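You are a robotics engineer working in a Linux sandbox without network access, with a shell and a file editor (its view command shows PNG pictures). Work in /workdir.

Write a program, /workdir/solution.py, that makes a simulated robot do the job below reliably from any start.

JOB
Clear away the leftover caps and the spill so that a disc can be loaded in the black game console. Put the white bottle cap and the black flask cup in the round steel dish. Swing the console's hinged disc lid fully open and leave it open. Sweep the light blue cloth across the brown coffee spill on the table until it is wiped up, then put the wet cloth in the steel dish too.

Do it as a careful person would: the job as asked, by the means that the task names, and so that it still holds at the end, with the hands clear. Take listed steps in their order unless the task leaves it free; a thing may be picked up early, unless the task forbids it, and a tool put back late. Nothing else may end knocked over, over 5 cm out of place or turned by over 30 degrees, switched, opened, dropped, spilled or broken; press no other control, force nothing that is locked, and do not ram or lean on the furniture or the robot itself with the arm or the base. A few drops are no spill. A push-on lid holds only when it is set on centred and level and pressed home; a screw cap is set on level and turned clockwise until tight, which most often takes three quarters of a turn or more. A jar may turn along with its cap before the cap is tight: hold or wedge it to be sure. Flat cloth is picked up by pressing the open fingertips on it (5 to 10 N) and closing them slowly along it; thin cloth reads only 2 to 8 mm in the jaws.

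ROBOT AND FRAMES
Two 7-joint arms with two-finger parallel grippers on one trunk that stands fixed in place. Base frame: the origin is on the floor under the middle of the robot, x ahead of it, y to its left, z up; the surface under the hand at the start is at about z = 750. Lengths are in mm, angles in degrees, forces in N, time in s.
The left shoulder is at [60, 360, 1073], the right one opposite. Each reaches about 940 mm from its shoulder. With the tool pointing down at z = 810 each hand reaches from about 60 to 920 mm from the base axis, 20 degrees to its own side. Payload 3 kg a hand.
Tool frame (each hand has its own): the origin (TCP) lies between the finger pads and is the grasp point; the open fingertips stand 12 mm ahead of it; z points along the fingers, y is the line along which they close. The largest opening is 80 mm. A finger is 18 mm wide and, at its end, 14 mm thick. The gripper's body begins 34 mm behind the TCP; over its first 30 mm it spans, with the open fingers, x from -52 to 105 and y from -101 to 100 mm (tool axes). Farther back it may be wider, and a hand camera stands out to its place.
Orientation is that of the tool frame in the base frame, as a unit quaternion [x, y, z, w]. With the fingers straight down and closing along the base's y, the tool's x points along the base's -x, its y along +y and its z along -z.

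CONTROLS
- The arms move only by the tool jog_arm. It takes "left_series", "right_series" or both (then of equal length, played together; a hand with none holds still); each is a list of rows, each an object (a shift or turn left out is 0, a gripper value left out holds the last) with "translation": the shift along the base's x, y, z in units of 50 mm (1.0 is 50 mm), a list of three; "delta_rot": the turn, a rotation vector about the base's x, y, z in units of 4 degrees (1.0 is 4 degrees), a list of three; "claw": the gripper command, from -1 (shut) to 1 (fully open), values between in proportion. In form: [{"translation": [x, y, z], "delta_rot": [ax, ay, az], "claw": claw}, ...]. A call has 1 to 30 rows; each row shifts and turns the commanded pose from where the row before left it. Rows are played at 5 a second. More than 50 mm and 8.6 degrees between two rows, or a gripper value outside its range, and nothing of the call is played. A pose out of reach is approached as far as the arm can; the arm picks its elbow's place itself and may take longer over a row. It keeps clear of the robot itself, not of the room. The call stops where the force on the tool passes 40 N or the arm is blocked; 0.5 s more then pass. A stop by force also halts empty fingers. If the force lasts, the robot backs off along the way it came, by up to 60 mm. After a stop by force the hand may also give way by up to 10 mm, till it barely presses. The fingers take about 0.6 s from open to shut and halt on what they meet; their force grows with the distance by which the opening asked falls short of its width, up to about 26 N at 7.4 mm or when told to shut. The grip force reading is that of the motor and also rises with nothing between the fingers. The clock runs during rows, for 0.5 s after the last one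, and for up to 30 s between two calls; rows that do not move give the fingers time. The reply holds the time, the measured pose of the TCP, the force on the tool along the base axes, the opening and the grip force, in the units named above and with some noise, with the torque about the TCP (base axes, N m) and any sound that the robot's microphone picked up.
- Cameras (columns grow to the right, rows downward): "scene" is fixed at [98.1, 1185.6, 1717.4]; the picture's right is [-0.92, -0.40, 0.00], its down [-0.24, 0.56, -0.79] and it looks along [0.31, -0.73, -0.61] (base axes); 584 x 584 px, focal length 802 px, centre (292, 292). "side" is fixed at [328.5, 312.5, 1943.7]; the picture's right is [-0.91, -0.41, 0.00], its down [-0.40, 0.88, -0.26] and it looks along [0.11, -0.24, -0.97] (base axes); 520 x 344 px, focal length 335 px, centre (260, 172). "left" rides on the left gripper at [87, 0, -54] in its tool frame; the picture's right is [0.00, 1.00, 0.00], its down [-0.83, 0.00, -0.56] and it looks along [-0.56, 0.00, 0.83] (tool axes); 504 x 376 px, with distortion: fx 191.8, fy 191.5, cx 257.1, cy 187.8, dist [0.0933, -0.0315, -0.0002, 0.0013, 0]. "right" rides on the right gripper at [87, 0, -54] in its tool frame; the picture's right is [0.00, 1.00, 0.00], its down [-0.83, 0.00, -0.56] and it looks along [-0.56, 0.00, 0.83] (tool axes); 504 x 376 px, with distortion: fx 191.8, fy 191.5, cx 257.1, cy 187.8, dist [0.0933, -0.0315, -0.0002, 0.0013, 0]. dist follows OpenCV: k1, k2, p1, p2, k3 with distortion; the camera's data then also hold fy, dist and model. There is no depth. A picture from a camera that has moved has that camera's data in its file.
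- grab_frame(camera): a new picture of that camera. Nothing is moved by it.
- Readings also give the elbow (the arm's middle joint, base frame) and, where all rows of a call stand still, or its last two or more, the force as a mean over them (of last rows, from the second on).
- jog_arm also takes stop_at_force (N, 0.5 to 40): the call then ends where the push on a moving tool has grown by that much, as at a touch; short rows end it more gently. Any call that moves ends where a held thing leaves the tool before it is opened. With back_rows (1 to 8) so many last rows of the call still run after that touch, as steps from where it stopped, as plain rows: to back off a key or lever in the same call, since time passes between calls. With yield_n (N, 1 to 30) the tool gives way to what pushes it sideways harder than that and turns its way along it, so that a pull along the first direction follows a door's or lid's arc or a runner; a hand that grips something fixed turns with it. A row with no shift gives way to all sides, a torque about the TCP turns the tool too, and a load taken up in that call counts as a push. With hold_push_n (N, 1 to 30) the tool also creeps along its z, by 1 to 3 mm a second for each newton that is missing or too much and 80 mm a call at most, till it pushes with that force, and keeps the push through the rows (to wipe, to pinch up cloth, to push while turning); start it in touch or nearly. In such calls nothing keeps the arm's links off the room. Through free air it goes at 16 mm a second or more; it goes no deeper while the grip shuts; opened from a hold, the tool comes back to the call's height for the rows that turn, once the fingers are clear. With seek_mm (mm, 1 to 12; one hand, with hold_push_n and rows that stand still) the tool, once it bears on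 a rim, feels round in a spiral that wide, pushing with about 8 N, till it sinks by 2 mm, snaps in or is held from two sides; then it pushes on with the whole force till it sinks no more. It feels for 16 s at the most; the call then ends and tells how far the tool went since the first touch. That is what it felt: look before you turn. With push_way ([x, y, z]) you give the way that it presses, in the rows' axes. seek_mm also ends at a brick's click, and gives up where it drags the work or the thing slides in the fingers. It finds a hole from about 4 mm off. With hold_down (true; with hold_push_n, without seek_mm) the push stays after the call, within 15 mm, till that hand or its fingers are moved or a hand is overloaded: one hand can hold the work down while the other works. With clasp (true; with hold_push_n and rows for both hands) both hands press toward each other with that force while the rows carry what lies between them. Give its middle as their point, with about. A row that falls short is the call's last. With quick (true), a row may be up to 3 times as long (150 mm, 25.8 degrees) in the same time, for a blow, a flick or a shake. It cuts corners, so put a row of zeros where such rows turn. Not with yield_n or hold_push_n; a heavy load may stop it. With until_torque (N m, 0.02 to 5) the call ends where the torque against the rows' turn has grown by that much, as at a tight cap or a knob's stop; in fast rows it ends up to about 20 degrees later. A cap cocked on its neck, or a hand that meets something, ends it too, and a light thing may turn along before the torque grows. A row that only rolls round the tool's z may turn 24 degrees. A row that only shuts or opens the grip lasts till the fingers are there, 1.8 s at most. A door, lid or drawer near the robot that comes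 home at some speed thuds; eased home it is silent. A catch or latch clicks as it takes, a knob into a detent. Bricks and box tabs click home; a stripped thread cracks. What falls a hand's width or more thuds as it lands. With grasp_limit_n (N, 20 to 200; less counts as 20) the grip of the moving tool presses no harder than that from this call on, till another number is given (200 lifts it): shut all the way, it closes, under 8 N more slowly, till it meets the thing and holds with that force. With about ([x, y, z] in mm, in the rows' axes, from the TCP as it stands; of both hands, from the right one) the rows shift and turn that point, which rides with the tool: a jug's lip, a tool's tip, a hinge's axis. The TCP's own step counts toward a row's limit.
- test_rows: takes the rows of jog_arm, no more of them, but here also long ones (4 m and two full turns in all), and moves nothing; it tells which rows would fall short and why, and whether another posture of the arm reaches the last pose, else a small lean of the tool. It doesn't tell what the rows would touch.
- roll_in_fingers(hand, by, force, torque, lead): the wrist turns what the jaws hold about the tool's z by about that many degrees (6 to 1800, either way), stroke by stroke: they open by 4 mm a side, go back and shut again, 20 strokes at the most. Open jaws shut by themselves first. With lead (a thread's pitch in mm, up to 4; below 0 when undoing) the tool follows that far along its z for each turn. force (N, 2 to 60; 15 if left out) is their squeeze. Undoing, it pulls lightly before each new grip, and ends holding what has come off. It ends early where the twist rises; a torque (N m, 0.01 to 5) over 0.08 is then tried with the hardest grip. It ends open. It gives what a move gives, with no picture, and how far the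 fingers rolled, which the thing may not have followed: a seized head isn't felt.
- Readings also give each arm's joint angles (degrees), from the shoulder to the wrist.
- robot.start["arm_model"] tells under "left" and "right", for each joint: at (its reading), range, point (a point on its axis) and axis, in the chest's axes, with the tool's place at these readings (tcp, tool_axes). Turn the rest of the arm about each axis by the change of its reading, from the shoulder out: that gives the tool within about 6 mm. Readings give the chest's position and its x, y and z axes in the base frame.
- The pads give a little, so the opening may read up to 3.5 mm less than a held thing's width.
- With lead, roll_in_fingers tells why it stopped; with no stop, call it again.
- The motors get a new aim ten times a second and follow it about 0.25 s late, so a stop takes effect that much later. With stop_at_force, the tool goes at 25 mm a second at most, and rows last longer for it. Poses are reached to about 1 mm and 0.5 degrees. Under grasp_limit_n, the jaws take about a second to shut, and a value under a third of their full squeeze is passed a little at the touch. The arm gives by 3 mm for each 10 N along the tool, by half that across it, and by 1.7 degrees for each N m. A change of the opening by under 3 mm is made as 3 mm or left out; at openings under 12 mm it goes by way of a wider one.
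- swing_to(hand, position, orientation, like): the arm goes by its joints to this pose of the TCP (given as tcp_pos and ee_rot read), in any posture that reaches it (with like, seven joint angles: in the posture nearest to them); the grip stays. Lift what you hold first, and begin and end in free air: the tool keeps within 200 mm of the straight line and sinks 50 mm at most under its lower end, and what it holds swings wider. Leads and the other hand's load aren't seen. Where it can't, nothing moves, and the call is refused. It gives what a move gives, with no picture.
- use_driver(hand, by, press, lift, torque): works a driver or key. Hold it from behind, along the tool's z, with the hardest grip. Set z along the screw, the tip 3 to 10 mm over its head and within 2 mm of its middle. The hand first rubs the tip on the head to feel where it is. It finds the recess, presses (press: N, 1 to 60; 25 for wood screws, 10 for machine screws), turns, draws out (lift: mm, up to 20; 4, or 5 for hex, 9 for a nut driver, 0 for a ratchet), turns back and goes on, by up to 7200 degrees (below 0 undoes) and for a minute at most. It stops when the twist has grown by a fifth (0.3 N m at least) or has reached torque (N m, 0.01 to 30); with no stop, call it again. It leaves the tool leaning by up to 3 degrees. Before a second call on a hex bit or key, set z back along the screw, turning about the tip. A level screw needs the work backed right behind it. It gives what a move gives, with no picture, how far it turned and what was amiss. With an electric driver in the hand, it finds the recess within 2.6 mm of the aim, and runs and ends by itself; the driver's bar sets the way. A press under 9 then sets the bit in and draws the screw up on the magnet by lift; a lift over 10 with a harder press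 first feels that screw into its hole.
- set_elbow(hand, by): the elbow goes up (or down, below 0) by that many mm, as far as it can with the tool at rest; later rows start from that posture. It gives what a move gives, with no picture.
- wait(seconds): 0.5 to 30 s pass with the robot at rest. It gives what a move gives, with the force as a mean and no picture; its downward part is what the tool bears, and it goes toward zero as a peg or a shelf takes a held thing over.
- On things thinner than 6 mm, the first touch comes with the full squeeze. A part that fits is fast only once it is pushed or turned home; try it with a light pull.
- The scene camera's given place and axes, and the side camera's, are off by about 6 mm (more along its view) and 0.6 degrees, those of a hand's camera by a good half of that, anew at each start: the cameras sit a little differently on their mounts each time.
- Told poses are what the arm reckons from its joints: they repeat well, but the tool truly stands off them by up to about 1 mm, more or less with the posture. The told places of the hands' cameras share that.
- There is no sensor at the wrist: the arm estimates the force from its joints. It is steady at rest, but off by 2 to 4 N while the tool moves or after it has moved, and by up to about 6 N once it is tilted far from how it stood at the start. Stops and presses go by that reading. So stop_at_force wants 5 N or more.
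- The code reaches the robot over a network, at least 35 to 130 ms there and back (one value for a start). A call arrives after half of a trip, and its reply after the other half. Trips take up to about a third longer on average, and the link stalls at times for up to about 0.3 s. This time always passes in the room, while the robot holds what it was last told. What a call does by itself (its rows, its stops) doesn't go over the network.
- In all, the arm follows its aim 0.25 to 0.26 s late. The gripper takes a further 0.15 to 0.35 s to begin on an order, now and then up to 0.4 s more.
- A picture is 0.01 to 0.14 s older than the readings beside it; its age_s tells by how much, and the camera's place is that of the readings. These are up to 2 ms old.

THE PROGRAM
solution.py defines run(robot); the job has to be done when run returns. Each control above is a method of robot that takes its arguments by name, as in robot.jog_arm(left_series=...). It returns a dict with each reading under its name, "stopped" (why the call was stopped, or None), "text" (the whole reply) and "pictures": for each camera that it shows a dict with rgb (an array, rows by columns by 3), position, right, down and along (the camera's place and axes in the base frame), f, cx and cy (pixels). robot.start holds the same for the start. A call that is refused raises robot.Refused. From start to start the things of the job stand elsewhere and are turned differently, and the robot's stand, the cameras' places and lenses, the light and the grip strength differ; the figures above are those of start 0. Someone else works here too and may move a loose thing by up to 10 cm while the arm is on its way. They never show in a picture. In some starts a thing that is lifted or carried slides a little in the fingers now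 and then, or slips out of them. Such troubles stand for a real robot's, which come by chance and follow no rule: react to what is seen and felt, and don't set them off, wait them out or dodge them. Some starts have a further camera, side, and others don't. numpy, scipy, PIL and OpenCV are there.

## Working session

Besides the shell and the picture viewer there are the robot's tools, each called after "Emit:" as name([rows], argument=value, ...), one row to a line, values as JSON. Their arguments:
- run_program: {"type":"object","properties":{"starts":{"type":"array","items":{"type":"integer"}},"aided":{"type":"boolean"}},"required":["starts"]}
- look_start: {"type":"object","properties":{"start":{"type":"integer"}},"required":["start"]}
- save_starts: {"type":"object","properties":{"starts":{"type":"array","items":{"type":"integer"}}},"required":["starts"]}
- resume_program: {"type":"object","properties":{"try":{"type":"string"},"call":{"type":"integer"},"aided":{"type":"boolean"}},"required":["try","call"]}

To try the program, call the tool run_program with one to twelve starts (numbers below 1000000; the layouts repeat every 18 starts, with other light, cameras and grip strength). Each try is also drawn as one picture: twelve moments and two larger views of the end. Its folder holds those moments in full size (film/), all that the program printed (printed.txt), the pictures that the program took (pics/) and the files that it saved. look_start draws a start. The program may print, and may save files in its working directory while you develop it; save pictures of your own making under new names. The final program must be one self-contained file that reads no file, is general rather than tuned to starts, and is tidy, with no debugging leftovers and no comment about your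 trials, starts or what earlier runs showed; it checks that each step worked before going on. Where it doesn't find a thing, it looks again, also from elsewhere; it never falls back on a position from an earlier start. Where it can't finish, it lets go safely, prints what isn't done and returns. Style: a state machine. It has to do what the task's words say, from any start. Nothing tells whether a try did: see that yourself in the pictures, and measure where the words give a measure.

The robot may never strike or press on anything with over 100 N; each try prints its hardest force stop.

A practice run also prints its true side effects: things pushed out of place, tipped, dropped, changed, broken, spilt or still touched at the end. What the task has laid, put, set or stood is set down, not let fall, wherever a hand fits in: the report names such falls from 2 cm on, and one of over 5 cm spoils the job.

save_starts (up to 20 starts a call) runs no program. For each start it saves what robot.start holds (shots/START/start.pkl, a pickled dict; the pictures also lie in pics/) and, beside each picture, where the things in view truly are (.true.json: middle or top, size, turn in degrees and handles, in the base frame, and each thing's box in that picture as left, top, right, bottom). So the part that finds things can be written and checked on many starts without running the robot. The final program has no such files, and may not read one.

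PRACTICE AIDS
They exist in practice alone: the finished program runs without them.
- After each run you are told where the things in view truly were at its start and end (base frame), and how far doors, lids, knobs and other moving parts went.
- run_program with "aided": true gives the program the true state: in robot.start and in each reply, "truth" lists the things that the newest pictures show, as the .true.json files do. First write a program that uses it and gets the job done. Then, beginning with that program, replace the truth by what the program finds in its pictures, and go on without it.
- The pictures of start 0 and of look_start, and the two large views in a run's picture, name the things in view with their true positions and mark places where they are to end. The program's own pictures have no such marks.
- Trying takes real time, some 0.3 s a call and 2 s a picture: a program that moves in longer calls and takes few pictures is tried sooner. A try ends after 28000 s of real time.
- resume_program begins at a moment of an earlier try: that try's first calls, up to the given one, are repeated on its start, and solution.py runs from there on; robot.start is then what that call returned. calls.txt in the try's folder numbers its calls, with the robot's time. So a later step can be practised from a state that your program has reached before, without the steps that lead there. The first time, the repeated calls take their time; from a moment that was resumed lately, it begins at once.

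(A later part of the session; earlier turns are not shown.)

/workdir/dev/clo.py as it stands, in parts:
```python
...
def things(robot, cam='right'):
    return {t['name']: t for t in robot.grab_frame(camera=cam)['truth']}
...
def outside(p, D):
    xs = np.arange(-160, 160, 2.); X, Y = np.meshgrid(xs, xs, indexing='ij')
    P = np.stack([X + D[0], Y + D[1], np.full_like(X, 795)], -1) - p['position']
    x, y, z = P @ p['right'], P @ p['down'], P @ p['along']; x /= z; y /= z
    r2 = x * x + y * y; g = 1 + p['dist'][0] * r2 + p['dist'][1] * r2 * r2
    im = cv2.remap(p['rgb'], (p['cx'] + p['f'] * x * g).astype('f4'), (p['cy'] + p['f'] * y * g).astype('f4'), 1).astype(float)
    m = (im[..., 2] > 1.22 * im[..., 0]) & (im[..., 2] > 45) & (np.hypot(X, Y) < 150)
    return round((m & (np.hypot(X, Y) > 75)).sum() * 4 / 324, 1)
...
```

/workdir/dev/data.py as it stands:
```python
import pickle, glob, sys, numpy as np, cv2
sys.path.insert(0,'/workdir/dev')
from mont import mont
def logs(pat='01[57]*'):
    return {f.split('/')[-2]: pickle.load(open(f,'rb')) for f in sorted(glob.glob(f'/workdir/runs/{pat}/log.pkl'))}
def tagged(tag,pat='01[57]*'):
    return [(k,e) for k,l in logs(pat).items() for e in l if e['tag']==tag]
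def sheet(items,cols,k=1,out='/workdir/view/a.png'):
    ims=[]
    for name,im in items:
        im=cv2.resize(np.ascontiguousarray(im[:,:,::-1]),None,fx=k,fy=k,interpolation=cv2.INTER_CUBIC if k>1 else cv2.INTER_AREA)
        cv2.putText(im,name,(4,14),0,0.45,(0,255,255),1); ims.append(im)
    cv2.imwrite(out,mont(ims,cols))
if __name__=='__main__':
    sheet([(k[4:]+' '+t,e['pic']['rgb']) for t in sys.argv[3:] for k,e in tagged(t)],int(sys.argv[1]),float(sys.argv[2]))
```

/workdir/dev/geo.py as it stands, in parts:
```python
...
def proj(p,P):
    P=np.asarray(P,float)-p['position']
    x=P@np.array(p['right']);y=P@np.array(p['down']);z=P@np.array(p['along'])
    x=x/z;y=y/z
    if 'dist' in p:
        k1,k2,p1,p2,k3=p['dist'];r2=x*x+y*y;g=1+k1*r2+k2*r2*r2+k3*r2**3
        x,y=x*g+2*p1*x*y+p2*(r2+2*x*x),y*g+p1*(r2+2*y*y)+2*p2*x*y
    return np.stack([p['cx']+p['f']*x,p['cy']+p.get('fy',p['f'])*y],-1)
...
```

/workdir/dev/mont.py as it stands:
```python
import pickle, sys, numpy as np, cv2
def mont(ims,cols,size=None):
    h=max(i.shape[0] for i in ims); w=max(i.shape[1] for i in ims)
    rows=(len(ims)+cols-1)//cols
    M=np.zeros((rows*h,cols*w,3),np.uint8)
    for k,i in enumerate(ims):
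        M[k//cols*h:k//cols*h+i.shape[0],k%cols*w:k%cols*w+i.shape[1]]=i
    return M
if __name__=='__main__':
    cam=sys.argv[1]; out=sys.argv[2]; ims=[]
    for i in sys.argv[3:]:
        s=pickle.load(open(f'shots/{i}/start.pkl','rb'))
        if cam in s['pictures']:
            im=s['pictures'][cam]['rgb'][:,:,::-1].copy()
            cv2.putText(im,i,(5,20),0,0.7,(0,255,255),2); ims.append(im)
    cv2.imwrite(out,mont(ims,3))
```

View /workdir/view/a.png

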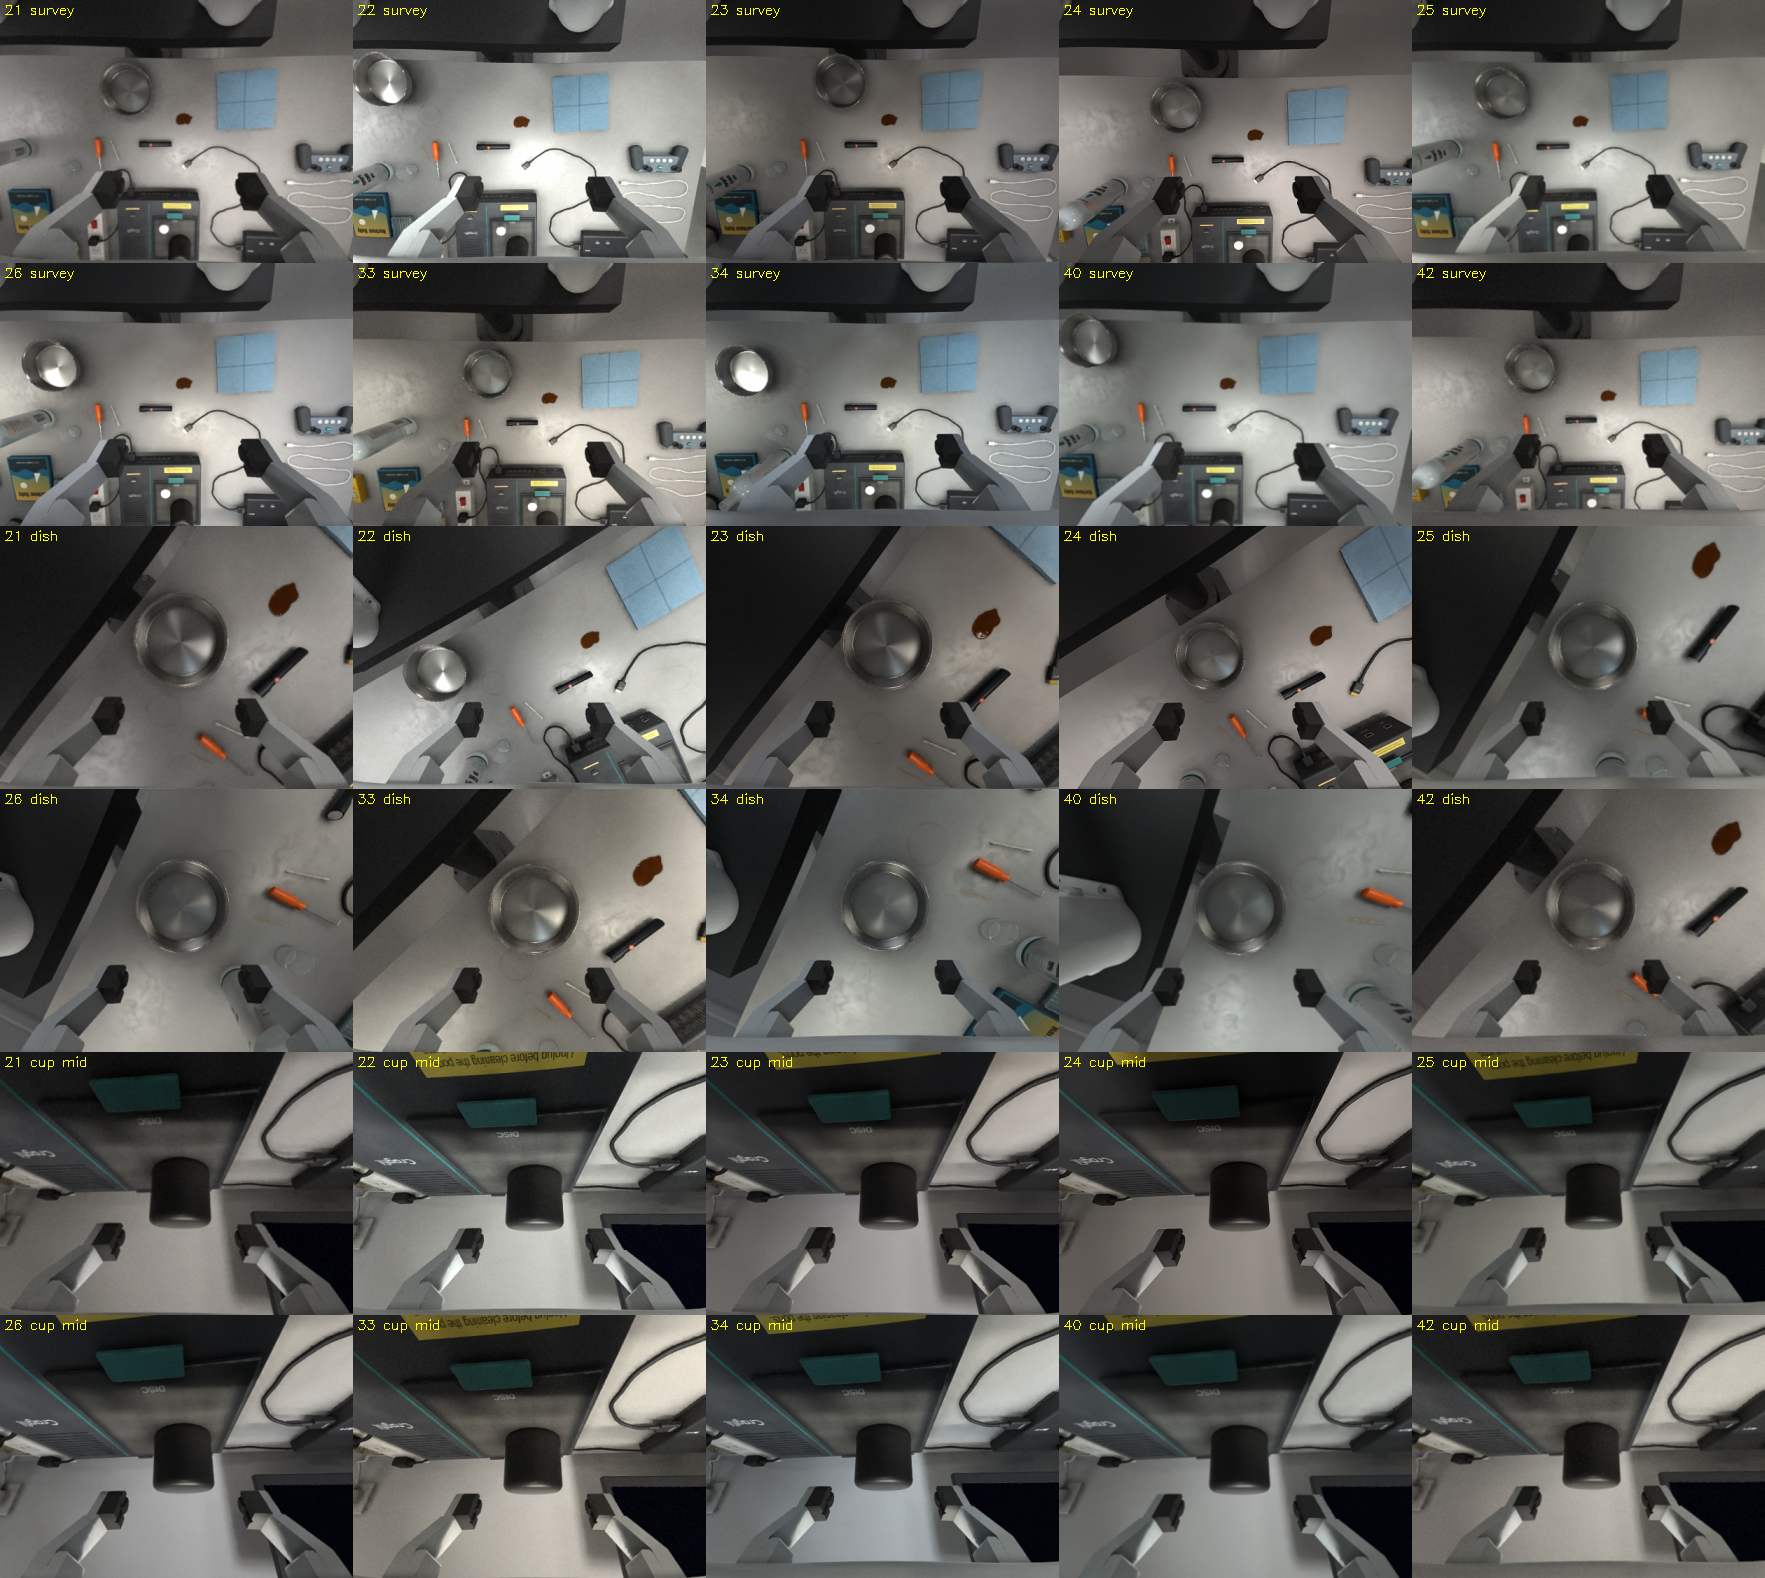

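```bash
cd /workdir; python3 - <<'EOF'
import sys; sys.path.insert(0,'/workdir/dev')
from data import *
items=[]
for k,l in list(logs().items())[:4]:
    ims=[e['pic']['rgb'].astype(float).mean(2) for e in l if e['tag'] in('start','survey','dish','console')]
    m=np.max([i/np.percentile(i,80) for i in ims],0)
    g=np.clip(np.sqrt(m)*230,0,255).astype('u1')
    items.append((k,np.dstack([np.hstack([g[235:315,115:195],g[235:315,315:395]])]*3)))
sheet(items,2,5)
EOF
```

```text
(no output)
```

View /workdir/view/a.png

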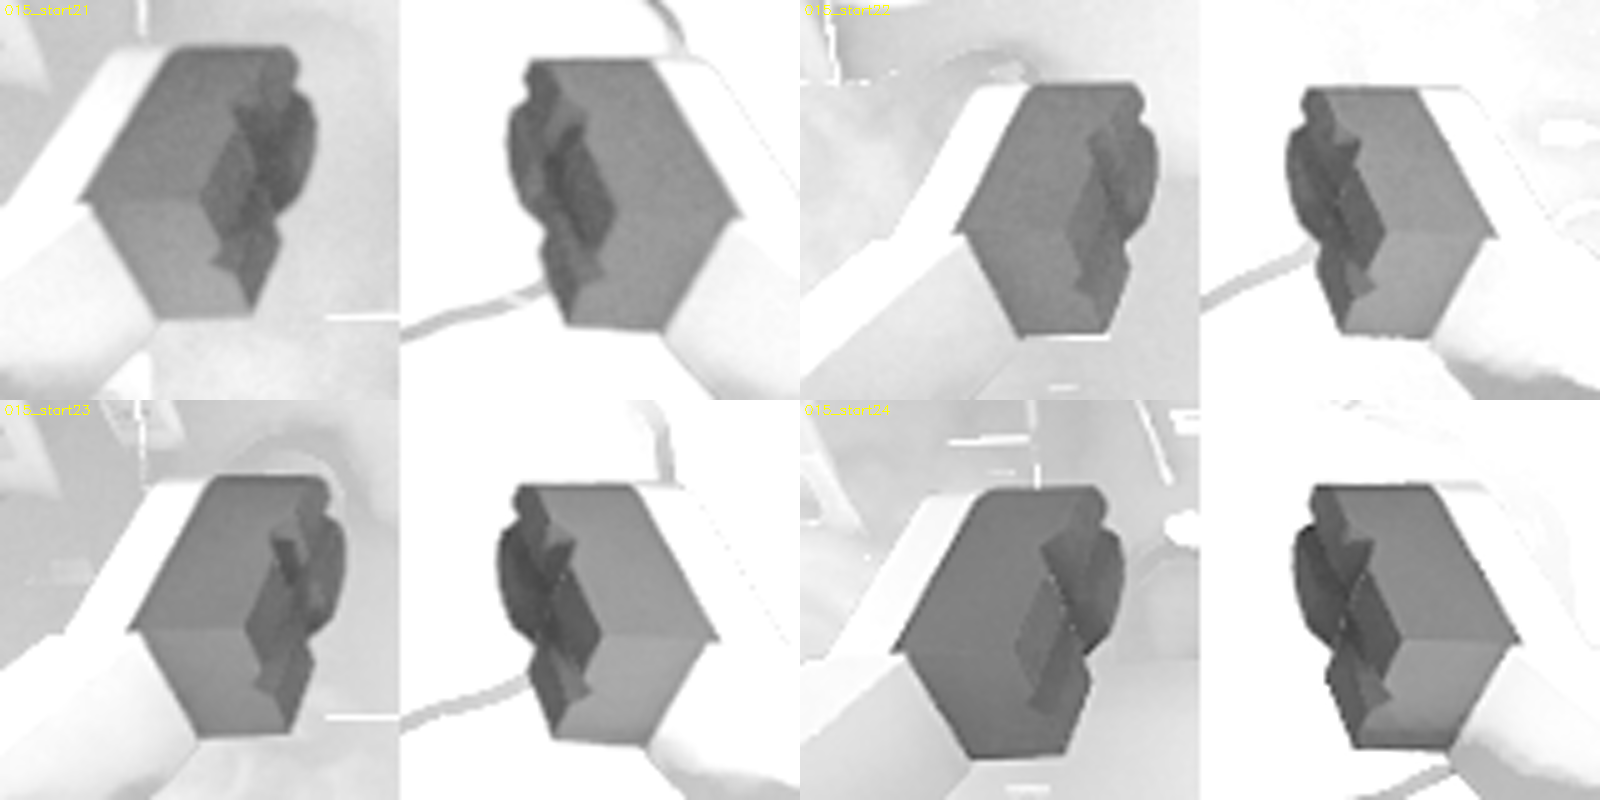

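```bash
cd /workdir; python3 - <<'EOF'
import sys; sys.path.insert(0,'/workdir/dev')
from data import *
from geo import proj
from scipy import ndimage as ni
def wb(rgb):
    p=rgb.reshape(-1,3).astype(float); p=p[(p.min(1)>40)&(p.max(1)<235)]
    return 1/np.median(p/p[:,1:2],0)
res={}
for k,l in logs().items():
    E={e['tag']:e for e in l}; w=wb(E['survey']['pic']['rgb']); T=E['survey']['truth']; G=np.array(T['disc lid']['handles'][0])
    def col(tag,P,name):
        p=E[tag]['pic']; u,v=np.round(proj(p,P)).astype(int)
        if not(2<u<500 and 2<v<372): return
        c=np.median(p['rgb'][v-2:v+3,u-2:u+3].reshape(-1,3),0)*w
        hsv=cv2.cvtColor((c/255).astype('f4')[None,None],cv2.COLOR_RGB2HSV)[0,0]
        res.setdefault(name+' '+tag,[]).append([hsv[0],hsv[1],hsv[2]*255])
    for t in('console','tab','tab near','cup mid'): col(t,G+[4,0,2],'tab')
    for t in('survey','console','tab'): col(t,G+[-20,45,-8],'label')
    for t in('survey','spill','cloth'): col(t,G+[-301,24,-64],'spill'); col(t,np.array(T['microfibre cloth']['centre'])+[-40,-40,0],'cloth'); col(t,G+[-330,-20,-64],'table'); col(t,G+[-205,-258,-50],'orange')
    for t in('wiped','cloth laid'): col(t,G+[-301,24,-64],'film')
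    for t in('console','cap'): col(t,np.array(T['bottle cap']['centre'])+[0,0,9],'cap'); col(t,np.array(T['flask cup']['centre'])+[-35,0,0],'cup'); col(t,G+[90,-45,-3],'lid')
    for t in('dish all',): col(t,np.array(E[t]['truth']['microfibre cloth']['centre']),'cloth')
    for t in('dish cap',): col(t,np.array(E[t]['truth']['bottle cap']['centre'])+[0,0,9],'cap')
    print(k,w.round(2))
for n,v in res.items(): v=np.array(v); print(f'{n:18s} H {v[:,0].min():4.0f}-{v[:,0].max():4.0f}  S {v[:,1].min():.2f}-{v[:,1].max():.2f} V {v[:,2].min():4.0f}-{v[:,2].max():4.0f}')
EOF
```

```text
015_start21 [0.98 1.   1.03]
015_start22 [1.01 1.   1.03]
015_start23 [0.97 1.   1.03]
015_start24 [0.96 1.   1.04]
017_start25 [1.   1.   1.05]
017_start26 [0.99 1.   1.02]
017_start33 [0.97 1.   1.06]
017_start34 [1.03 1.   1.01]
017_start40 [1.02 1.   1.02]
017_start42 [0.98 1.   1.04]
tab console        H  172- 183  S 0.27-0.33 V  145- 215
tab tab            H  177- 183  S 0.35-0.63 V   56- 122
tab tab near       H  176- 181  S 0.45-0.51 V   79- 126
tab cup mid        H  174- 182  S 0.47-0.56 V   30-  58
label survey       H   50-  66  S 0.15-0.45 V  148- 256
label console      H   52-  62  S 0.33-0.51 V  201- 263
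label tab          H   51-  53  S 0.52-0.62 V  121- 207
spill survey       H   24-  26  S 0.80-0.89 V   47-  85
cloth survey       H  203- 206  S 0.31-0.34 V  119- 176
table survey       H   15- 240  S 0.01-0.07 V   99- 182
orange survey      H   17-  20  S 0.67-0.77 V  112- 253
spill spill        H   24-  26  S 0.81-0.89 V   48-  65
cloth spill        H  205- 208  S 0.29-0.33 V  108- 190
table spill        H   50- 340  S 0.01-0.03 V   82- 113
orange spill       H   17- 335  S 0.01-0.82 V   41- 238
spill cloth        H   21-  24  S 0.83-0.89 V   44-  77
cloth cloth        H  204- 206  S 0.32-0.35 V  116- 173
table cloth        H   14- 300  S 0.01-0.05 V  102- 182
film wiped         H   32-  51  S 0.05-0.09 V  113- 166
film cloth laid    H   35-  48  S 0.05-0.10 V  114- 189
cap console        H  212- 350  S 0.02-0.08 V  235- 271
cup console        H   42- 138  S 0.03-0.09 V   19-  35
lid console        H   40-  94  S 0.01-0.07 V   77- 117
cap cap            H   41- 244  S 0.01-0.07 V  186- 262
cup cap            H   27- 187  S 0.02-0.09 V   19-  38
lid cap            H   29- 354  S 0.01-0.08 V   71- 121
cloth dish all     H  201- 210  S 0.20-0.33 V   35- 129
cap dish cap       H   29- 104  S 0.01-0.04 V  150- 222
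```

```bash
cd /workdir; cat > dev/p_head.py <<'EOF'
"""Clear the caps off the game console, open its disc lid, wipe up the spill, put the cloth away.

The left hand does the work and finds everything with its own camera; the right hand is parked.
Lengths are in mm and angles in degrees, in the robot's base frame.
"""
import math
from collections import Counter, namedtuple

import cv2
import numpy as np
from scipy import ndimage
from scipy.optimize import least_squares
from scipy.spatial.transform import Rotation

UP = np.array([0.0, 0.0, 1.0])
SHOULDER = np.array([60.0, 360.0, 0.0])
TABLE = 750.0

# Shapes of the things.
CAP_RADIUS, CAP_HEIGHT = 15.0, 18.0
CUP_RADIUS, CUP_TOP_RADIUS, CUP_HEIGHT = 37.0, 33.0, 66.0
DISH_RADIUS, DISH_RIM = 75.0, TABLE + 42
DISH_FLOOR_RADIUS, DISH_FLOOR = 58.0, TABLE + 14
CLOTH_SIDE, CLOTH_TOP = 180.0, TABLE + 4
CONSOLE_TOP, LID_TOP, TAB_TOP, HINGE_HEIGHT = TABLE + 56, TABLE + 61, TABLE + 66, TABLE + 60
TAB_TO_HINGE = 162.0
CONSOLE_OUTLINE = (-45.0, 173.0, -183.0, 81.0)    # from the tab's middle: backward, then leftward
LID_OUTLINE = (5.0, 162.0, -78.0, 78.0)

# Colours: hue from, hue to, least saturation.
TEAL, YELLOW, BLUE, BROWN = (160, 193, 0.18), (40, 75, 0.10), (192, 222, 0.16), (10, 38, 0.45)


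def unit(heading):
    return np.array([math.cos(math.radians(heading)), math.sin(math.radians(heading)), 0.0])


def bearing(vector):
    return math.degrees(math.atan2(vector[1], vector[0]))


def at(point, z):
    return np.array([point[0], point[1], z], float)


def apart(a, b):
    return math.hypot(a[0] - b[0], a[1] - b[1])


def aim(tilt=0.0, heading=0.0):
    """Tool orientation: fingers down, leaning by tilt toward heading, closing across it."""
    return Rotation.from_euler('yz', [180 - tilt, heading], degrees=True)


EOF
cat > dev/p_see.py <<'EOF'
# ---------------------------------------------------------------------------------------------
# Seeing

Blob = namedtuple('Blob', 'centre area length width heading points')


class Camera:
    """The left hand's camera, with its mounting error and colour cast taken out."""

    PADS = np.array([[-49.0, 44.0, 92.0], [49.0, 44.0, 92.0]])    # open pads' middles, camera axes

    def __init__(self):
        self.shift, self.turn, self.white = np.zeros(3), np.eye(3), np.ones(3)

    def calibrate(self, pictures):
        """Take pictures made with open jaws: the pads are what stays dark in all of them."""
        pixels = np.vstack([p['rgb'][::4, ::4].reshape(-1, 3) for p in pictures]).astype(float)
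        pixels = pixels[(pixels.min(1) > 40) & (pixels.max(1) < 235)]
        self.white = 1 / np.median(pixels / pixels[:, 1:2], axis=0)
        greys = [cv2.GaussianBlur(p['rgb'].mean(2), (0, 0), 0.8) for p in pictures]
        brightest = np.max([g / np.percentile(g, 80) for g in greys], axis=0)
        seen = [self.pad_middle(brightest, guess) for guess in project(pictures[0], self.PADS)]
        if any(middle is None for middle in seen):
            return False

        def misfit(error):
            pads = Rotation.from_rotvec(error[3:], degrees=True).apply(self.PADS - error[:3])
            return np.r_[(project(pictures[0], pads) - seen).ravel() / 0.3, error[:3] / 3, error[3:] / 0.3]

        error = least_squares(misfit, np.zeros(6)).x
        self.shift, self.turn = error[:3], Rotation.from_rotvec(error[3:], degrees=True).as_matrix()
        return True

    @staticmethod
    def pad_middle(brightest, guess):
        left, top = (guess - 50).astype(int)
        patch = brightest[top:top + 100, left:left + 100]
        dark = np.percentile(patch, 8)
        labels, count = ndimage.label(ndimage.binary_opening(patch < 0.5 * dark + 0.33, iterations=2))
        areas = np.bincount(labels.ravel())[1:]
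        if not count or not 1000 < areas.max() < 2300:
            return None
        row, column = ndimage.center_of_mass(labels == areas.argmax() + 1)
        return np.array([left + column, top + row])


def project(picture, points):
    """Pixels of points given in the camera's axes; points out of its field land far outside."""
    k1, k2, p1, p2, k3 = picture['dist']
    depth = np.maximum(points[..., 2], 1.0)
    x, y = points[..., 0] / depth, points[..., 1] / depth
    r2 = x * x + y * y
    radial = np.where(r2 < 2.8, 1 + r2 * (k1 + r2 * (k2 + r2 * k3)), 10.0)
    u = x * radial + 2 * p1 * x * y + p2 * (r2 + 2 * x * x)
    v = y * radial + p1 * (r2 + 2 * y * y) + 2 * p2 * x * y
    return np.stack([picture['cx'] + picture['f'] * u, picture['cy'] + picture['fy'] * v], -1)


class View:
    """One picture, to be read at points of the base frame."""

    def __init__(self, picture, camera, gap):
        told = np.array([picture['right'], picture['down'], picture['along']], float)
        self.picture = picture
        self.axes = camera.turn @ told
        self.eye = np.array(picture['position'], float) + camera.shift @ told
        self.rgb = (picture['rgb'] * camera.white).astype(np.float32)
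        self.grey = cv2.GaussianBlur(self.rgb.mean(2), (0, 0), 0.7)
        self.log = np.log(self.grey + 12)
        self.clear = np.ones(self.grey.shape, np.float32)
        for side in (-1, 1):
            finger = [(0.8 * gap - 12, 48), (0.8 * gap + 68, 48), (gap + 175, 188), (gap + 20, 188),
                      (0.8 * gap - 12, 112)]
            corners = [(picture['cx'] + side * u, picture['cy'] + v) for u, v in finger]
            cv2.fillPoly(self.clear, [np.array(corners, np.int32)], 0)
        self.clear[-22:] = 0

    def read(self, image, points):
        """The image's values at a 2-D array of points, zero outside the picture."""
        pixels = project(self.picture, (points - self.eye) @ self.axes.T).astype(np.float32)
        return cv2.remap(image, pixels.clip(-99, 999), None, cv2.INTER_LINEAR)

    def sees(self, points):
        return self.read(self.clear, points) > 0.99

    def blobs(self, colour, z, near, reach, step, brightest=255):
        """Patches of a colour, measured as lying level at height z, the largest first."""
        points = grid(near, z, reach, step)
        hue, saturation, value = cv2.split(cv2.cvtColor(self.read(self.rgb, points), cv2.COLOR_RGB2HSV))
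        mask = (hue > colour[0]) & (hue < colour[1]) & (saturation > colour[2])
        mask &= (value > 20) & (value < brightest + 40) & self.sees(points)
        labels, _ = ndimage.label(ndimage.binary_opening(mask))
        found = []
        for number, box in enumerate(ndimage.find_objects(labels), 1):
            inside = labels[box] == number
            chroma = (saturation * value)[box]
            inside = ndimage.binary_fill_holes(inside & (chroma > 0.4 * np.median(chroma[inside])))
            if inside.sum() >= 12:
                found.append(measure(points[box][inside], step))
        return sorted(found, key=lambda blob: -blob.area)

    def ring(self, near, z, reach, step, radius):
        """For each grid point, how well edges follow a level circle round it (0 to 1)."""
        margin = int(radius / step) + 4
        points = grid(near, z, reach + margin * step, step)
        image = cv2.GaussianBlur(self.read(self.log, points), (0, 0), 0.8)
        usable = ndimage.binary_erosion(self.sees(points), iterations=3)
        slope = (np.gradient(image, axis=0) + 1j * np.gradient(image, axis=1)) * usable
        edges = slope ** 2 / (np.abs(slope) ** 2 + 0.02 ** 2)
        offsets = np.arange(-margin, margin + 1) * step
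        spoke = offsets[:, None] + 1j * offsets[None, :] + 1e-6
        band = np.exp(-0.5 * ((np.abs(spoke) - radius) / step) ** 2)
        kernel = band / band.sum() * (spoke / np.abs(spoke)) ** 2
        score = cv2.filter2D(edges.real, -1, kernel.real) + cv2.filter2D(edges.imag, -1, kernel.imag)
        return score[margin:-margin, margin:-margin]


def grid(near, z, reach, step):
    count = int(round(reach / step))
    offsets = np.arange(-count, count + 1) * step
    x, y = np.meshgrid(near[0] + offsets, near[1] + offsets, indexing='ij')
    return np.stack([x, y, np.full(x.shape, float(z))], -1)


def measure(points, step):
    centre = points.mean(0)
    spread, axes = np.linalg.eigh(np.cov(points[:, :2].T))
    width, length = np.sqrt(12 * np.maximum(spread, 0))
    return Blob(centre, len(points) * step ** 2, length, width, bearing(axes[:, 1]), points)


def peak(score, points):
    """The place and height of a score map's summit."""
    row, column = np.unravel_index(score.argmax(), score.shape)
    box = np.s_[max(row - 2, 0):row + 3, max(column - 2, 0):column + 3]
    weights = np.maximum(score[box] - 0.85 * score.max(), 0) + 1e-9
    return np.average(points[box].reshape(-1, 3), axis=0, weights=weights.ravel()), score.max()


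class Console(namedtuple('Console', 'tab heading')):
    """The console's place: the middle of the shut lid's tab, and the way from there to the hinge."""

    def point(self, back, left, z):
        return at(self.tab + back * unit(self.heading) + left * unit(self.heading + 90), z)

    def on_lid(self, angle, radius, above=0.0):
        """A point that rides on the lid, so far from the hinge, with the lid open by angle."""
        sine, cosine = math.sin(math.radians(angle)), math.cos(math.radians(angle))
        return self.point(TAB_TO_HINGE - radius * cosine + above * sine, 0,
                          HINGE_HEIGHT + radius * sine + above * cosine)

    def covers(self, points, outline=CONSOLE_OUTLINE):
        back, left = (points - self.tab) @ unit(self.heading), (points - self.tab) @ unit(self.heading + 90)
        return (back > outline[0]) & (back < outline[1]) & (left > outline[2]) & (left < outline[3])


def find_console(view, near, reach, step):
    """The console is known by the lid's teal tab with the yellow label just before it."""
    labels = [b for b in view.blobs(YELLOW, CONSOLE_TOP, near, reach, step) if 70 < b.length < 110 and b.width < 32]
    tabs = [b for b in view.blobs(TEAL, TAB_TOP - 1, near, reach, step) if 38 < b.length < 64 and 10 < b.width < 32]
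    for label in labels:
        for tab in tabs:
            if apart(tab.centre, label.centre) < 40:
                across = unit(label.heading + 90)
                return Console(tab.centre, bearing(across * np.sign(across @ (tab.centre - label.centre))))
    return None


def find_dish(view, near, reach, step):
    score = (0.65 * view.ring(near, DISH_RIM, reach, step, DISH_RADIUS - 1)
             + 0.35 * view.ring(near, DISH_FLOOR, reach, step, DISH_FLOOR_RADIUS))
    return peak(score, grid(near, 0, reach, step))


def find_cap(view, near, floor, reach, step):
    """The cap's top is an even, colourless disc, brighter than what lies all round it."""
    points = grid(near, floor + CAP_HEIGHT, reach, step)
    spokes = [unit(angle) for angle in range(0, 360, 20)]
    inner = np.array([view.read(view.log, points + (CAP_RADIUS - 2.5) * s) for s in spokes])
    outer = np.array([view.read(view.log, points + (CAP_RADIUS + 2.5) * s) for s in spokes])
    score = np.tanh((inner - outer) / 0.5).mean(0) - inner.std(0)
    rgb = view.read(view.rgb, points)
    score *= (rgb.min(2) > 0.8 * rgb.max(2)) & view.sees(points)
    return peak(score, points)


def find_cup(view, near, floor, reach, step):
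    """The cup stands mouth down: a blunt cone, darker than what lies behind its outline."""
    points = grid(near, floor, reach, step)
    feet = points.reshape(-1, 1, 3)
    toward = view.eye - feet
    facing = np.arctan2(toward[..., 1], toward[..., 0])
    half = np.arccos(np.minimum((CUP_RADIUS - 2) / np.hypot(toward[..., 0], toward[..., 1]), 0.9))
    sweep, rise = np.linspace(-0.9, 0.9, 9), np.linspace(0.1, 0.85, 9)
    angle = facing + np.hstack([half * sweep, half + 0 * rise, -half + 0 * rise, np.pi + (np.pi - half) * sweep])
    level = np.r_[0 * sweep, rise, rise, 1 + 0 * sweep]
    lean = np.r_[-1 + 0 * sweep, 0 * rise, 0 * rise, 1 + 0 * sweep]
    radius = CUP_RADIUS + (CUP_TOP_RADIUS - CUP_RADIUS) * level - 3 * (level == 1)
    outward = np.stack([np.cos(angle), np.sin(angle), 0 * angle], -1)
    outline = feet + radius[:, None] * outward + CUP_HEIGHT * level[:, None] * UP
    across = max(step, 1.5) * (outward + lean[:, None] * UP)
    inner, outer = view.read(view.log, outline - across), view.read(view.log, outline + across)
    usable = view.sees(outline - across) & view.sees(outline + across)
    score = (np.tanh((outer - inner) / 0.4) * usable).mean(1)
    return peak(score.reshape(points.shape[:2]), points)


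EOF
cat > dev/t1.py <<'EOF'
import sys,time; sys.path.insert(0,'/workdir/dev')
from data import *
exec(open('/workdir/dev/p_head.py').read()+open('/workdir/dev/p_see.py').read())
np.set_printoptions(precision=1,suppress=True,linewidth=200)
def cams():
    for k,l in logs().items():
        E={e['tag']:e for e in l}; cam=Camera(); ok=cam.calibrate([E[t]['pic'] for t in ('start','survey','dish')]); yield k,E,cam,ok
def V(E,t,cam): return View(E[t]['pic'],cam,E[t]['gap'])
def tr(E,t,n): return np.array(E[t]['truth'][n]['centre'],float)
if __name__=='__main__':
  from lib import aim as a0
  print((aim(20,30)*a0(20,30).inv()).magnitude())
  for k,E,cam,ok in cams():
    G=np.array(E['survey']['truth']['disc lid']['handles'][0]); t0=time.time(); s=f'{k[9:]} {ok} {cam.shift} '
    for t,r,st in(('survey',350,2),('console',100,1),('tab',100,.5)):
        c=find_console(V(E,t,cam),G+[20,20,0],r,st); s+=f'| {t[:3]} '+('None' if c is None else f'{(c.tab-G)[:2]} {c.heading:.1f}')
    D=tr(E,'survey','steel parts dish')
    for t,n,r,st in(('survey',[400,0],350,3),('dish',D+10,100,1.5)):
        p,q=find_dish(V(E,t,cam),n,r,st); s+=f'| dish {(p-D)[:2]} {q:.2f}'
    C=tr(E,'survey','bottle cap')
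    for t,r,st in(('console',150,2),('cap',30,1)):
        p,q=find_cap(V(E,t,cam),C+5,LID_TOP-1,r,st); s+=f'| cap {(p-C)[:2]} {q:.2f}'
    C=tr(E,'survey','flask cup')
    for t,r,st in(('console',150,3),('cup mid',15,.75)):
        p,q=find_cup(V(E,t,cam),C+5,LID_TOP,r,st); s+=f'| cup {(p-C)[:2]} {q:.2f}'
    print(s,round(time.time()-t0,1))
EOF
python3 dev/t1.py
```

```text
1.766354016019247e-16
21 True [ 0.4  3.8 -4.9] | sur [16.7  0.3] 0.5| con [ 6.5 -2.7] 0.6| tab [ 4.2 -2.5] 0.7| dish [ 5.3 -5.6] 0.55| dish [-1.4 -0.7] 0.56| cap [ 3.  -3.7] 0.83| cap [ 2.  -1.1] 0.89| cup [ 4.6 -1.1] 0.82| cup [-5.5 -0.7] 0.82 0.7
22 True [ -0.9  -3.3 -13.8] | sur [15.1 -4.7] 0.6| con [ 5.9 -0.3] -0.1| tab [4.  0.6] 0.0| dish [-2.5 -8.1] 0.63| dish [-1.6 -4.4] 0.48| cap [ 1.7 -1.8] 0.72| cap [0.8 1.1] 0.88| cup [ 3.9 -1. ] 0.80| cup [-6.2  1.3] 0.85 0.6
23 True [ -0.7  -1.5 -10.2] | sur [11.2 -1.3] 0.7| con [ 3.8 -0.2] 0.2| tab [1.7 0.2] 0.4| dish [-3.6 -2. ] 0.60| dish [-1.8  1.2] 0.59| cap [-0.4 -1. ] 0.90| cap [-0.6  0.9] 0.91| cup [1.2 0.3] 0.81| cup [-7.   2.3] 0.86 0.6
24 True [ 0.5 -1.2 -7.3] | sur [18.1 -1.9] 1.6| con [ 5.5 -0.9] 0.0| tab [ 4.1 -0.6] 0.2| dish [ 3.8 -4.3] 0.62| dish [ 2.1 -3.5] 0.57| cap [ 1.2 -2.1] 0.87| cap [ 1.2 -0.2] 0.90| cup [ 2.8 -1.1] 0.85| cup [-5.4  1.3] 0.84 0.6
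25 True [ -2.8  -3.  -16.1] | sur [16.5 -3.8] -0.0| con [ 5.4 -2. ] 0.0| tab [ 2.7 -2.1] -0.0| dish [ 3.1 -1.5] 0.59| dish [ 0.5 -1.8] 0.55| cap [ 1.  -3.4] 0.79| cap [-0.4 -1.5] 0.87| cup [ 3.5 -1.8] 0.81| cup [-6.3 -1.1] 0.85 0.6
26 True [-2.2 -0.1 -5.4] | sur [13.8 -1.2] 1.0| con [ 4.5 -1.1] 0.4| tab [ 1.7 -0.2] 0.1| dish [ 0.6 -7.7] 0.72| dish [-0.3 -1.3] 0.60| cap [-0.1 -2.2] 0.81| cap [-0.4 -0. ] 0.91| cup [ 2. -1.] 0.84| cup [-6.3  0.7] 0.85 0.6
33 True [  0.1  -4.6 -12.5] | sur [13.7  1.1] -0.6| con [ 3.7 -0.2] -0.0| tab [ 1.6 -0.2] 0.0| dish [-0.9 -2.6] 0.59| dish [-0.3  0.8] 0.57| cap [-0.3 -1.4] 0.84| cap [-0.5  0.4] 0.90| cup [1.4 0.1] 0.82| cup [-7.   0.9] 0.84 0.6
34 False [0. 0. 0.] | sur [ 2.8 -0.8] 0.7| con [ 6.  -1.8] 0.3| tab [ 6.6 -1.7] 0.2| dish [2.9 1.8] 0.79| dish [1.9 0.9] 0.54| cap [-0.5 -0.9] 0.89| cap [ 0.5 -1.8] 0.92| cup [-2.9 -2.6] 0.81| cup [-0.1 -1.8] 0.73 0.6
40 True [ 0.4 -2.  -6.8] | sur [13.1 -0.7] 1.3| con [ 4.3 -3.1] 1.3| tab [ 1.7 -3.3] 0.8| dish [  4.8 -15.4] 0.62| dish [-3.2 -2.5] 0.59| cap [ 0.5 -3.5] 0.73| cap [ 0.3 -1.3] 0.88| cup [ 0.4 -1. ] 0.82| cup [-7.  -0.6] 0.85 0.6
42 True [  0.7   0.7 -14.5] | sur [11.4  1. ] 0.4| con [3.2 0.2] 0.2| tab [1.7 0.4] 0.1| dish [-1.  -0.9] 0.59| dish [-0.6  1.7] 0.56| cap [-0.8 -0.4] 0.86| cap [0.1 1.3] 0.90| cup [1.1 0.5] 0.79| cup [-7.   1.8] 0.85 0.6
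```

```bash
cd /workdir; cat > dev/t2.py <<'EOF'
exec(open('/workdir/dev/t1.py').read().split("if __name__")[0])
R=[]
for k,E,cam,ok in cams():
    pics=[E[t]['pic'] for t in ('start','survey','dish','console')]
    greys=[cv2.GaussianBlur(p['rgb'].mean(2),(0,0),0.8) for p in pics]; br=np.max([g/np.percentile(g,80) for g in greys],0)
    seen=[Camera.pad_middle(br,g) for g in project(pics[0],Camera.PADS)]
    br3=np.max([g/np.percentile(g,80) for g in greys[:3]],0); s3=[Camera.pad_middle(br3,g) for g in project(pics[0],Camera.PADS)]
    print(k,seen,[None if b is None or a is None else a-b for a,b in zip(seen,s3)])
    if any(s is None for s in seen): continue
    G=np.array(E['survey']['truth']['disc lid']['handles'][0]); obs=[]
    def add(t,v,found,true,kind):
        p=E[t]['pic']; told=np.array([p['right'],p['down'],p['along']]); obs.append((project(p,(found-v.eye)@v.axes.T),told,np.array(p['position']),at(true,found[2]),kind))
    for t,r,st in(('survey',350,1),('console',100,.5),('tab',100,.5),('tab near',80,.5),('cap',80,.5),('cup far',80,.5)):
        v=V(E,t,cam); c=find_console(v,G+[20,20,0],r,st)
        if c: add(t,v,c.tab,G,0)
    for t in('survey','console','cap','dish cap'):
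        v=V(E,t,cam); C=tr(E,t,'bottle cap'); p,q=find_cap(v,C,C[2]-9,20,.5)
        if q>.6 and C[2]>770: add(t,v,p,C,1)
    for t in('dish','dish cap held','dish cap','survey'):
        v=V(E,t,cam); D=tr(E,t,'steel parts dish'); sc=v.ring(D,DISH_RIM,25,1.,74); p,q=peak(sc,grid(D,DISH_RIM,25,1.))
        if q>.4: add(t,v,p,D,2)
    R.append((k,np.array(seen),obs,pics[0]))
def f(x):
    pads=np.array([[x[3]-x[0],x[1],x[2]],[x[3]+x[0],x[1],x[2]]]); out=[]
    for i,(k,seen,obs,p) in enumerate(R):
        e=x[8+6*i:14+6*i]; T=Rotation.from_rotvec(e[3:],degrees=True).as_matrix()
        out+=list((project(p,(pads-e[:3])@T.T)-seen).ravel()/.4)+list(e[:3]/3)+list(e[3:]/.35)
        for uv,told,pos,P,kind in obs:
            P=P+([x[4],x[5],x[6]] if kind==0 else [0,0,x[7]] if kind==1 else 0)
            out+=list((project(p,((P-pos)@told.T-e[:3])@T.T)-uv)/.7)
    return np.array(out)
r=least_squares(f,np.r_[53,48,100,0,4,0,0,0,np.zeros(6*len(R))],loss='soft_l1'); np.set_printoptions(precision=2)
print(r.x[:8],np.std(r.fun)); print(r.x[8:].reshape(-1,6))
EOF
python3 dev/t2.py
```

```text
015_start21 [array([156.8, 266.5]), array([357.2, 272.6])] [array([0., 0.]), array([0., 0.])]
015_start22 [array([167.4, 275.9]), array([350.8, 276.4])] [array([0., 0.]), array([0.1, 0.2])]
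015_start23 [array([164. , 274.9]), array([354. , 276.5])] [array([0., 0.]), array([0., 0.])]
015_start24 [array([158.3, 278.5]), array([354. , 277.3])] [array([ 0.2, -0. ]), array([0., 0.])]
017_start25 [array([173.1, 274.2]), array([352.3, 272.7])] [array([0., 0.]), array([0. , 0.1])]
017_start26 [array([162.1, 277.4]), array([362. , 277.4])] [array([0., 0.]), array([0., 0.])]
017_start33 [array([164.3, 279.6]), array([350.1, 279.8])] [array([0., 0.]), array([0., 0.])]
017_start34 [array([164.5, 262.8]), None] [array([0., 0.]), None]
017_start40 [array([158.6, 277. ]), array([355.6, 283.3])] [array([0., 0.]), array([0., 0.])]
017_start42 [array([165. , 267.8]), array([346.6, 267.3])] [array([0., 0.]), array([0., 0.])]
[38.88 35.99 79.64  0.21  4.64  0.18  2.92  1.58] 1.2345824448987661
[[ 0.28  4.51  2.53 -0.29  0.09  0.53]
 [-0.8  -1.1  -4.89 -0.42 -0.01  0.19]
 [-0.51 -0.12 -1.34  0.11  0.13  0.35]
 [ 0.13  0.7   0.34 -0.47 -0.38 -0.16]
 [-2.26 -0.7  -6.47 -0.35 -0.39 -0.68]
 [-1.45  1.34  2.4  -0.11  0.02 -0.16]
 [ 0.2  -2.46 -3.45 -0.08  0.01  0.05]
 [ 0.46 -0.12  1.09 -0.12  0.13  0.22]
 [ 0.79  1.25 -4.7   0.35  0.05  0.02]]
```

```bash
cd /workdir; sed -i 's/PADS = np.array(\[\[-49.0, 44.0, 92.0\], \[49.0, 44.0, 92.0\]\])/PADS = np.array([[-38.7, 36.0, 79.6], [39.1, 36.0, 79.6]])/' dev/p_see.py; python3 dev/t1.py; python3 - <<'EOF'
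import sys; sys.path.insert(0,'/workdir/dev')
from data import *
items=[]
for k,l in logs().items():
    ims=[e['pic']['rgb'].astype(float).mean(2) for e in l if e['tag'] in('start','survey','dish')]
    m=np.max([i/np.percentile(i,80) for i in ims],0)
    print(k,[np.percentile(m[225:325,a:a+100],[5,8,12,20,25,50]).round(2) for a in(112,303)])
    g=np.clip(m*200,0,255).astype('u1')
    items.append((k,np.dstack([np.hstack([g[225:325,112:212],g[225:325,303:403]])]*3)))
sheet(items,5,1.6)
EOF
```

```text
1.766354016019247e-16
21 True [0.5 4.1 2.6] | sur [11.   0.6] 0.4| con [ 7.6 -2.5] 0.8| tab [ 6.6 -2.3] 0.7| dish [ 7.2 -1.9] 0.54| dish [-1.2 -0.8] 0.63| cap [ 2.8 -2.3] 0.85| cap [ 2.4 -0.6] 0.91| cup [ 2.5 -1.5] 0.84| cup [-0.3 -1.1] 0.91 0.8
22 True [-0.5 -1.5 -4.4] | sur [10.1 -2.2] 0.6| con [ 8.5 -0.1] -0.0| tab [8.  0.9] 0.0| dish [1.4 0.4] 0.62| dish [2.6 0.9] 0.48| cap [ 2.6 -0.2] 0.76| cap [2.7 1.7] 0.90| cup [ 2.2 -1. ] 0.85| cup [0.5 1. ] 0.92 0.7
23 True [-0.4 -0.1 -1.6] | sur [ 6.1 -0.2] 0.3| con [5.9 0.2] 0.4| tab [5.4 0.6] 0.4| dish [0.4 1.2] 0.61| dish [-1.3  0.8] 0.63| cap [0.4 0.3] 0.89| cap [1.2 1.6] 0.91| cup [-0.2 -0.1] 0.85| cup [-1.7  2. ] 0.92 0.7
24 True [0.6 0.2 0.7] | sur [12.8 -1.9] 0.8| con [ 7.5 -0.6] 0.3| tab [ 7.6 -0.5] 0.0| dish [ 6.2 -0.4] 0.61| dish [ 2.5 -2.9] 0.58| cap [ 2.1 -1.1] 0.86| cap [3.1 0.5] 0.91| cup [ 1.2 -1.8] 0.85| cup [0.5 0.8] 0.91 0.7
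25 True [-2.1 -1.3 -6.3] | sur [11.  -1.5] 0.6| con [ 7.7 -1.4] -0.1| tab [ 6.8 -1.3] 0.0| dish [7.1 8.1] 0.58| dish [ 1.2 -3.3] 0.61| cap [ 2.  -1.5] 0.78| cap [ 1.5 -0.2] 0.91| cup [ 2.4 -1.9] 0.83| cup [ 0.5 -1. ] 0.92 0.7
26 True [-1.5  1.1  2.3] | sur [ 8.3 -0. ] 0.5| con [ 6.  -0.6] 0.1| tab [4.8 0.5] 0.1| dish [ 2.7 -1.5] 0.72| dish [ 1.7 -1.2] 0.62| cap [ 0.6 -0.6] 0.86| cap [0.9 0.8] 0.92| cup [ 0.2 -1. ] 0.86| cup [-1.   0.7] 0.92 0.7
33 True [ 0.3 -2.5 -3.5] | sur [8.  0.4] -0.6| con [ 6.8 -0.1] 0.3| tab [ 5.9 -0.1] 0.0| dish [1.7 0.3] 0.59| dish [ 1.7 -0.5] 0.60| cap [ 1.3 -0.1] 0.85| cap [1.8 1.4] 0.92| cup [ 0.1 -0.8] 0.87| cup [-0.3  0.5] 0.91 0.7
34 False [0. 0. 0.] | sur [ 2.8 -0.8] 0.7| con [ 6.  -1.8] 0.3| tab [ 6.6 -1.7] 0.2| dish [2.9 1.8] 0.79| dish [1.9 0.9] 0.54| cap [-0.5 -0.9] 0.89| cap [ 0.5 -1.8] 0.92| cup [-2.9 -2.6] 0.81| cup [-0.1 -1.8] 0.73 0.7
40 True [ 0.5 -0.5  1.1] | sur [8.9 0.8] 1.3| con [ 6.3 -2.9] 1.3| tab [ 5.4 -3.1] 0.9| dish [ 8.2 -7.4] 0.61| dish [-1.9 -2.7] 0.60| cap [ 1.7 -2.1] 0.75| cap [ 2.  -0.5] 0.91| cup [-0.2 -1.1] 0.84| cup [-1.  -1.1] 0.91 0.7
42 True [ 0.8  1.7 -5. ] | sur [4.6 0.3] 0.8| con [4.9 0.3] 0.1| tab [5.1 0.6] 0.1| dish [0.7 4.7] 0.58| dish [0.6 0.9] 0.61| cap [-0.5  0.6] 0.86| cap [1.2 1.7] 0.92| cup [-1.  -0.4] 0.84| cup [-1.   1.3] 0.90 0.7
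015_start21 [array([0.28, 0.33, 0.38, 0.69, 0.75, 0.89]), array([0.28, 0.4 , 0.43, 0.78, 1.  , 1.3 ])]
015_start22 [array([0.33, 0.37, 0.39, 0.8 , 0.84, 0.93]), array([0.34, 0.46, 0.5 , 0.79, 1.09, 1.23])]
015_start23 [array([0.29, 0.36, 0.39, 0.68, 0.71, 0.88]), array([0.28, 0.44, 0.48, 0.78, 1.08, 1.3 ])]
015_start24 [array([0.23, 0.25, 0.26, 0.68, 0.71, 0.84]), array([0.19, 0.33, 0.38, 0.68, 0.95, 1.28])]
017_start25 [array([0.35, 0.37, 0.43, 0.74, 0.76, 0.96]), array([0.35, 0.41, 0.46, 0.77, 1.02, 1.24])]
017_start26 [array([0.29, 0.36, 0.42, 0.77, 0.81, 1.01]), array([0.24, 0.39, 0.43, 0.68, 1.04, 1.27])]
017_start33 [array([0.27, 0.3 , 0.33, 0.73, 0.75, 0.84]), array([0.29, 0.41, 0.46, 0.78, 1.06, 1.29])]
017_start34 [array([0.26, 0.28, 0.54, 0.89, 0.94, 1.04]), array([0.35, 0.4 , 0.6 , 0.92, 1.1 , 1.27])]
017_start40 [array([0.28, 0.33, 0.35, 0.67, 0.76, 0.97]), array([0.3 , 0.39, 0.41, 0.9 , 1.06, 1.22])]
017_start42 [array([0.23, 0.25, 0.27, 0.74, 0.78, 0.91]), array([0.3 , 0.38, 0.46, 0.65, 0.88, 1.28])]
```

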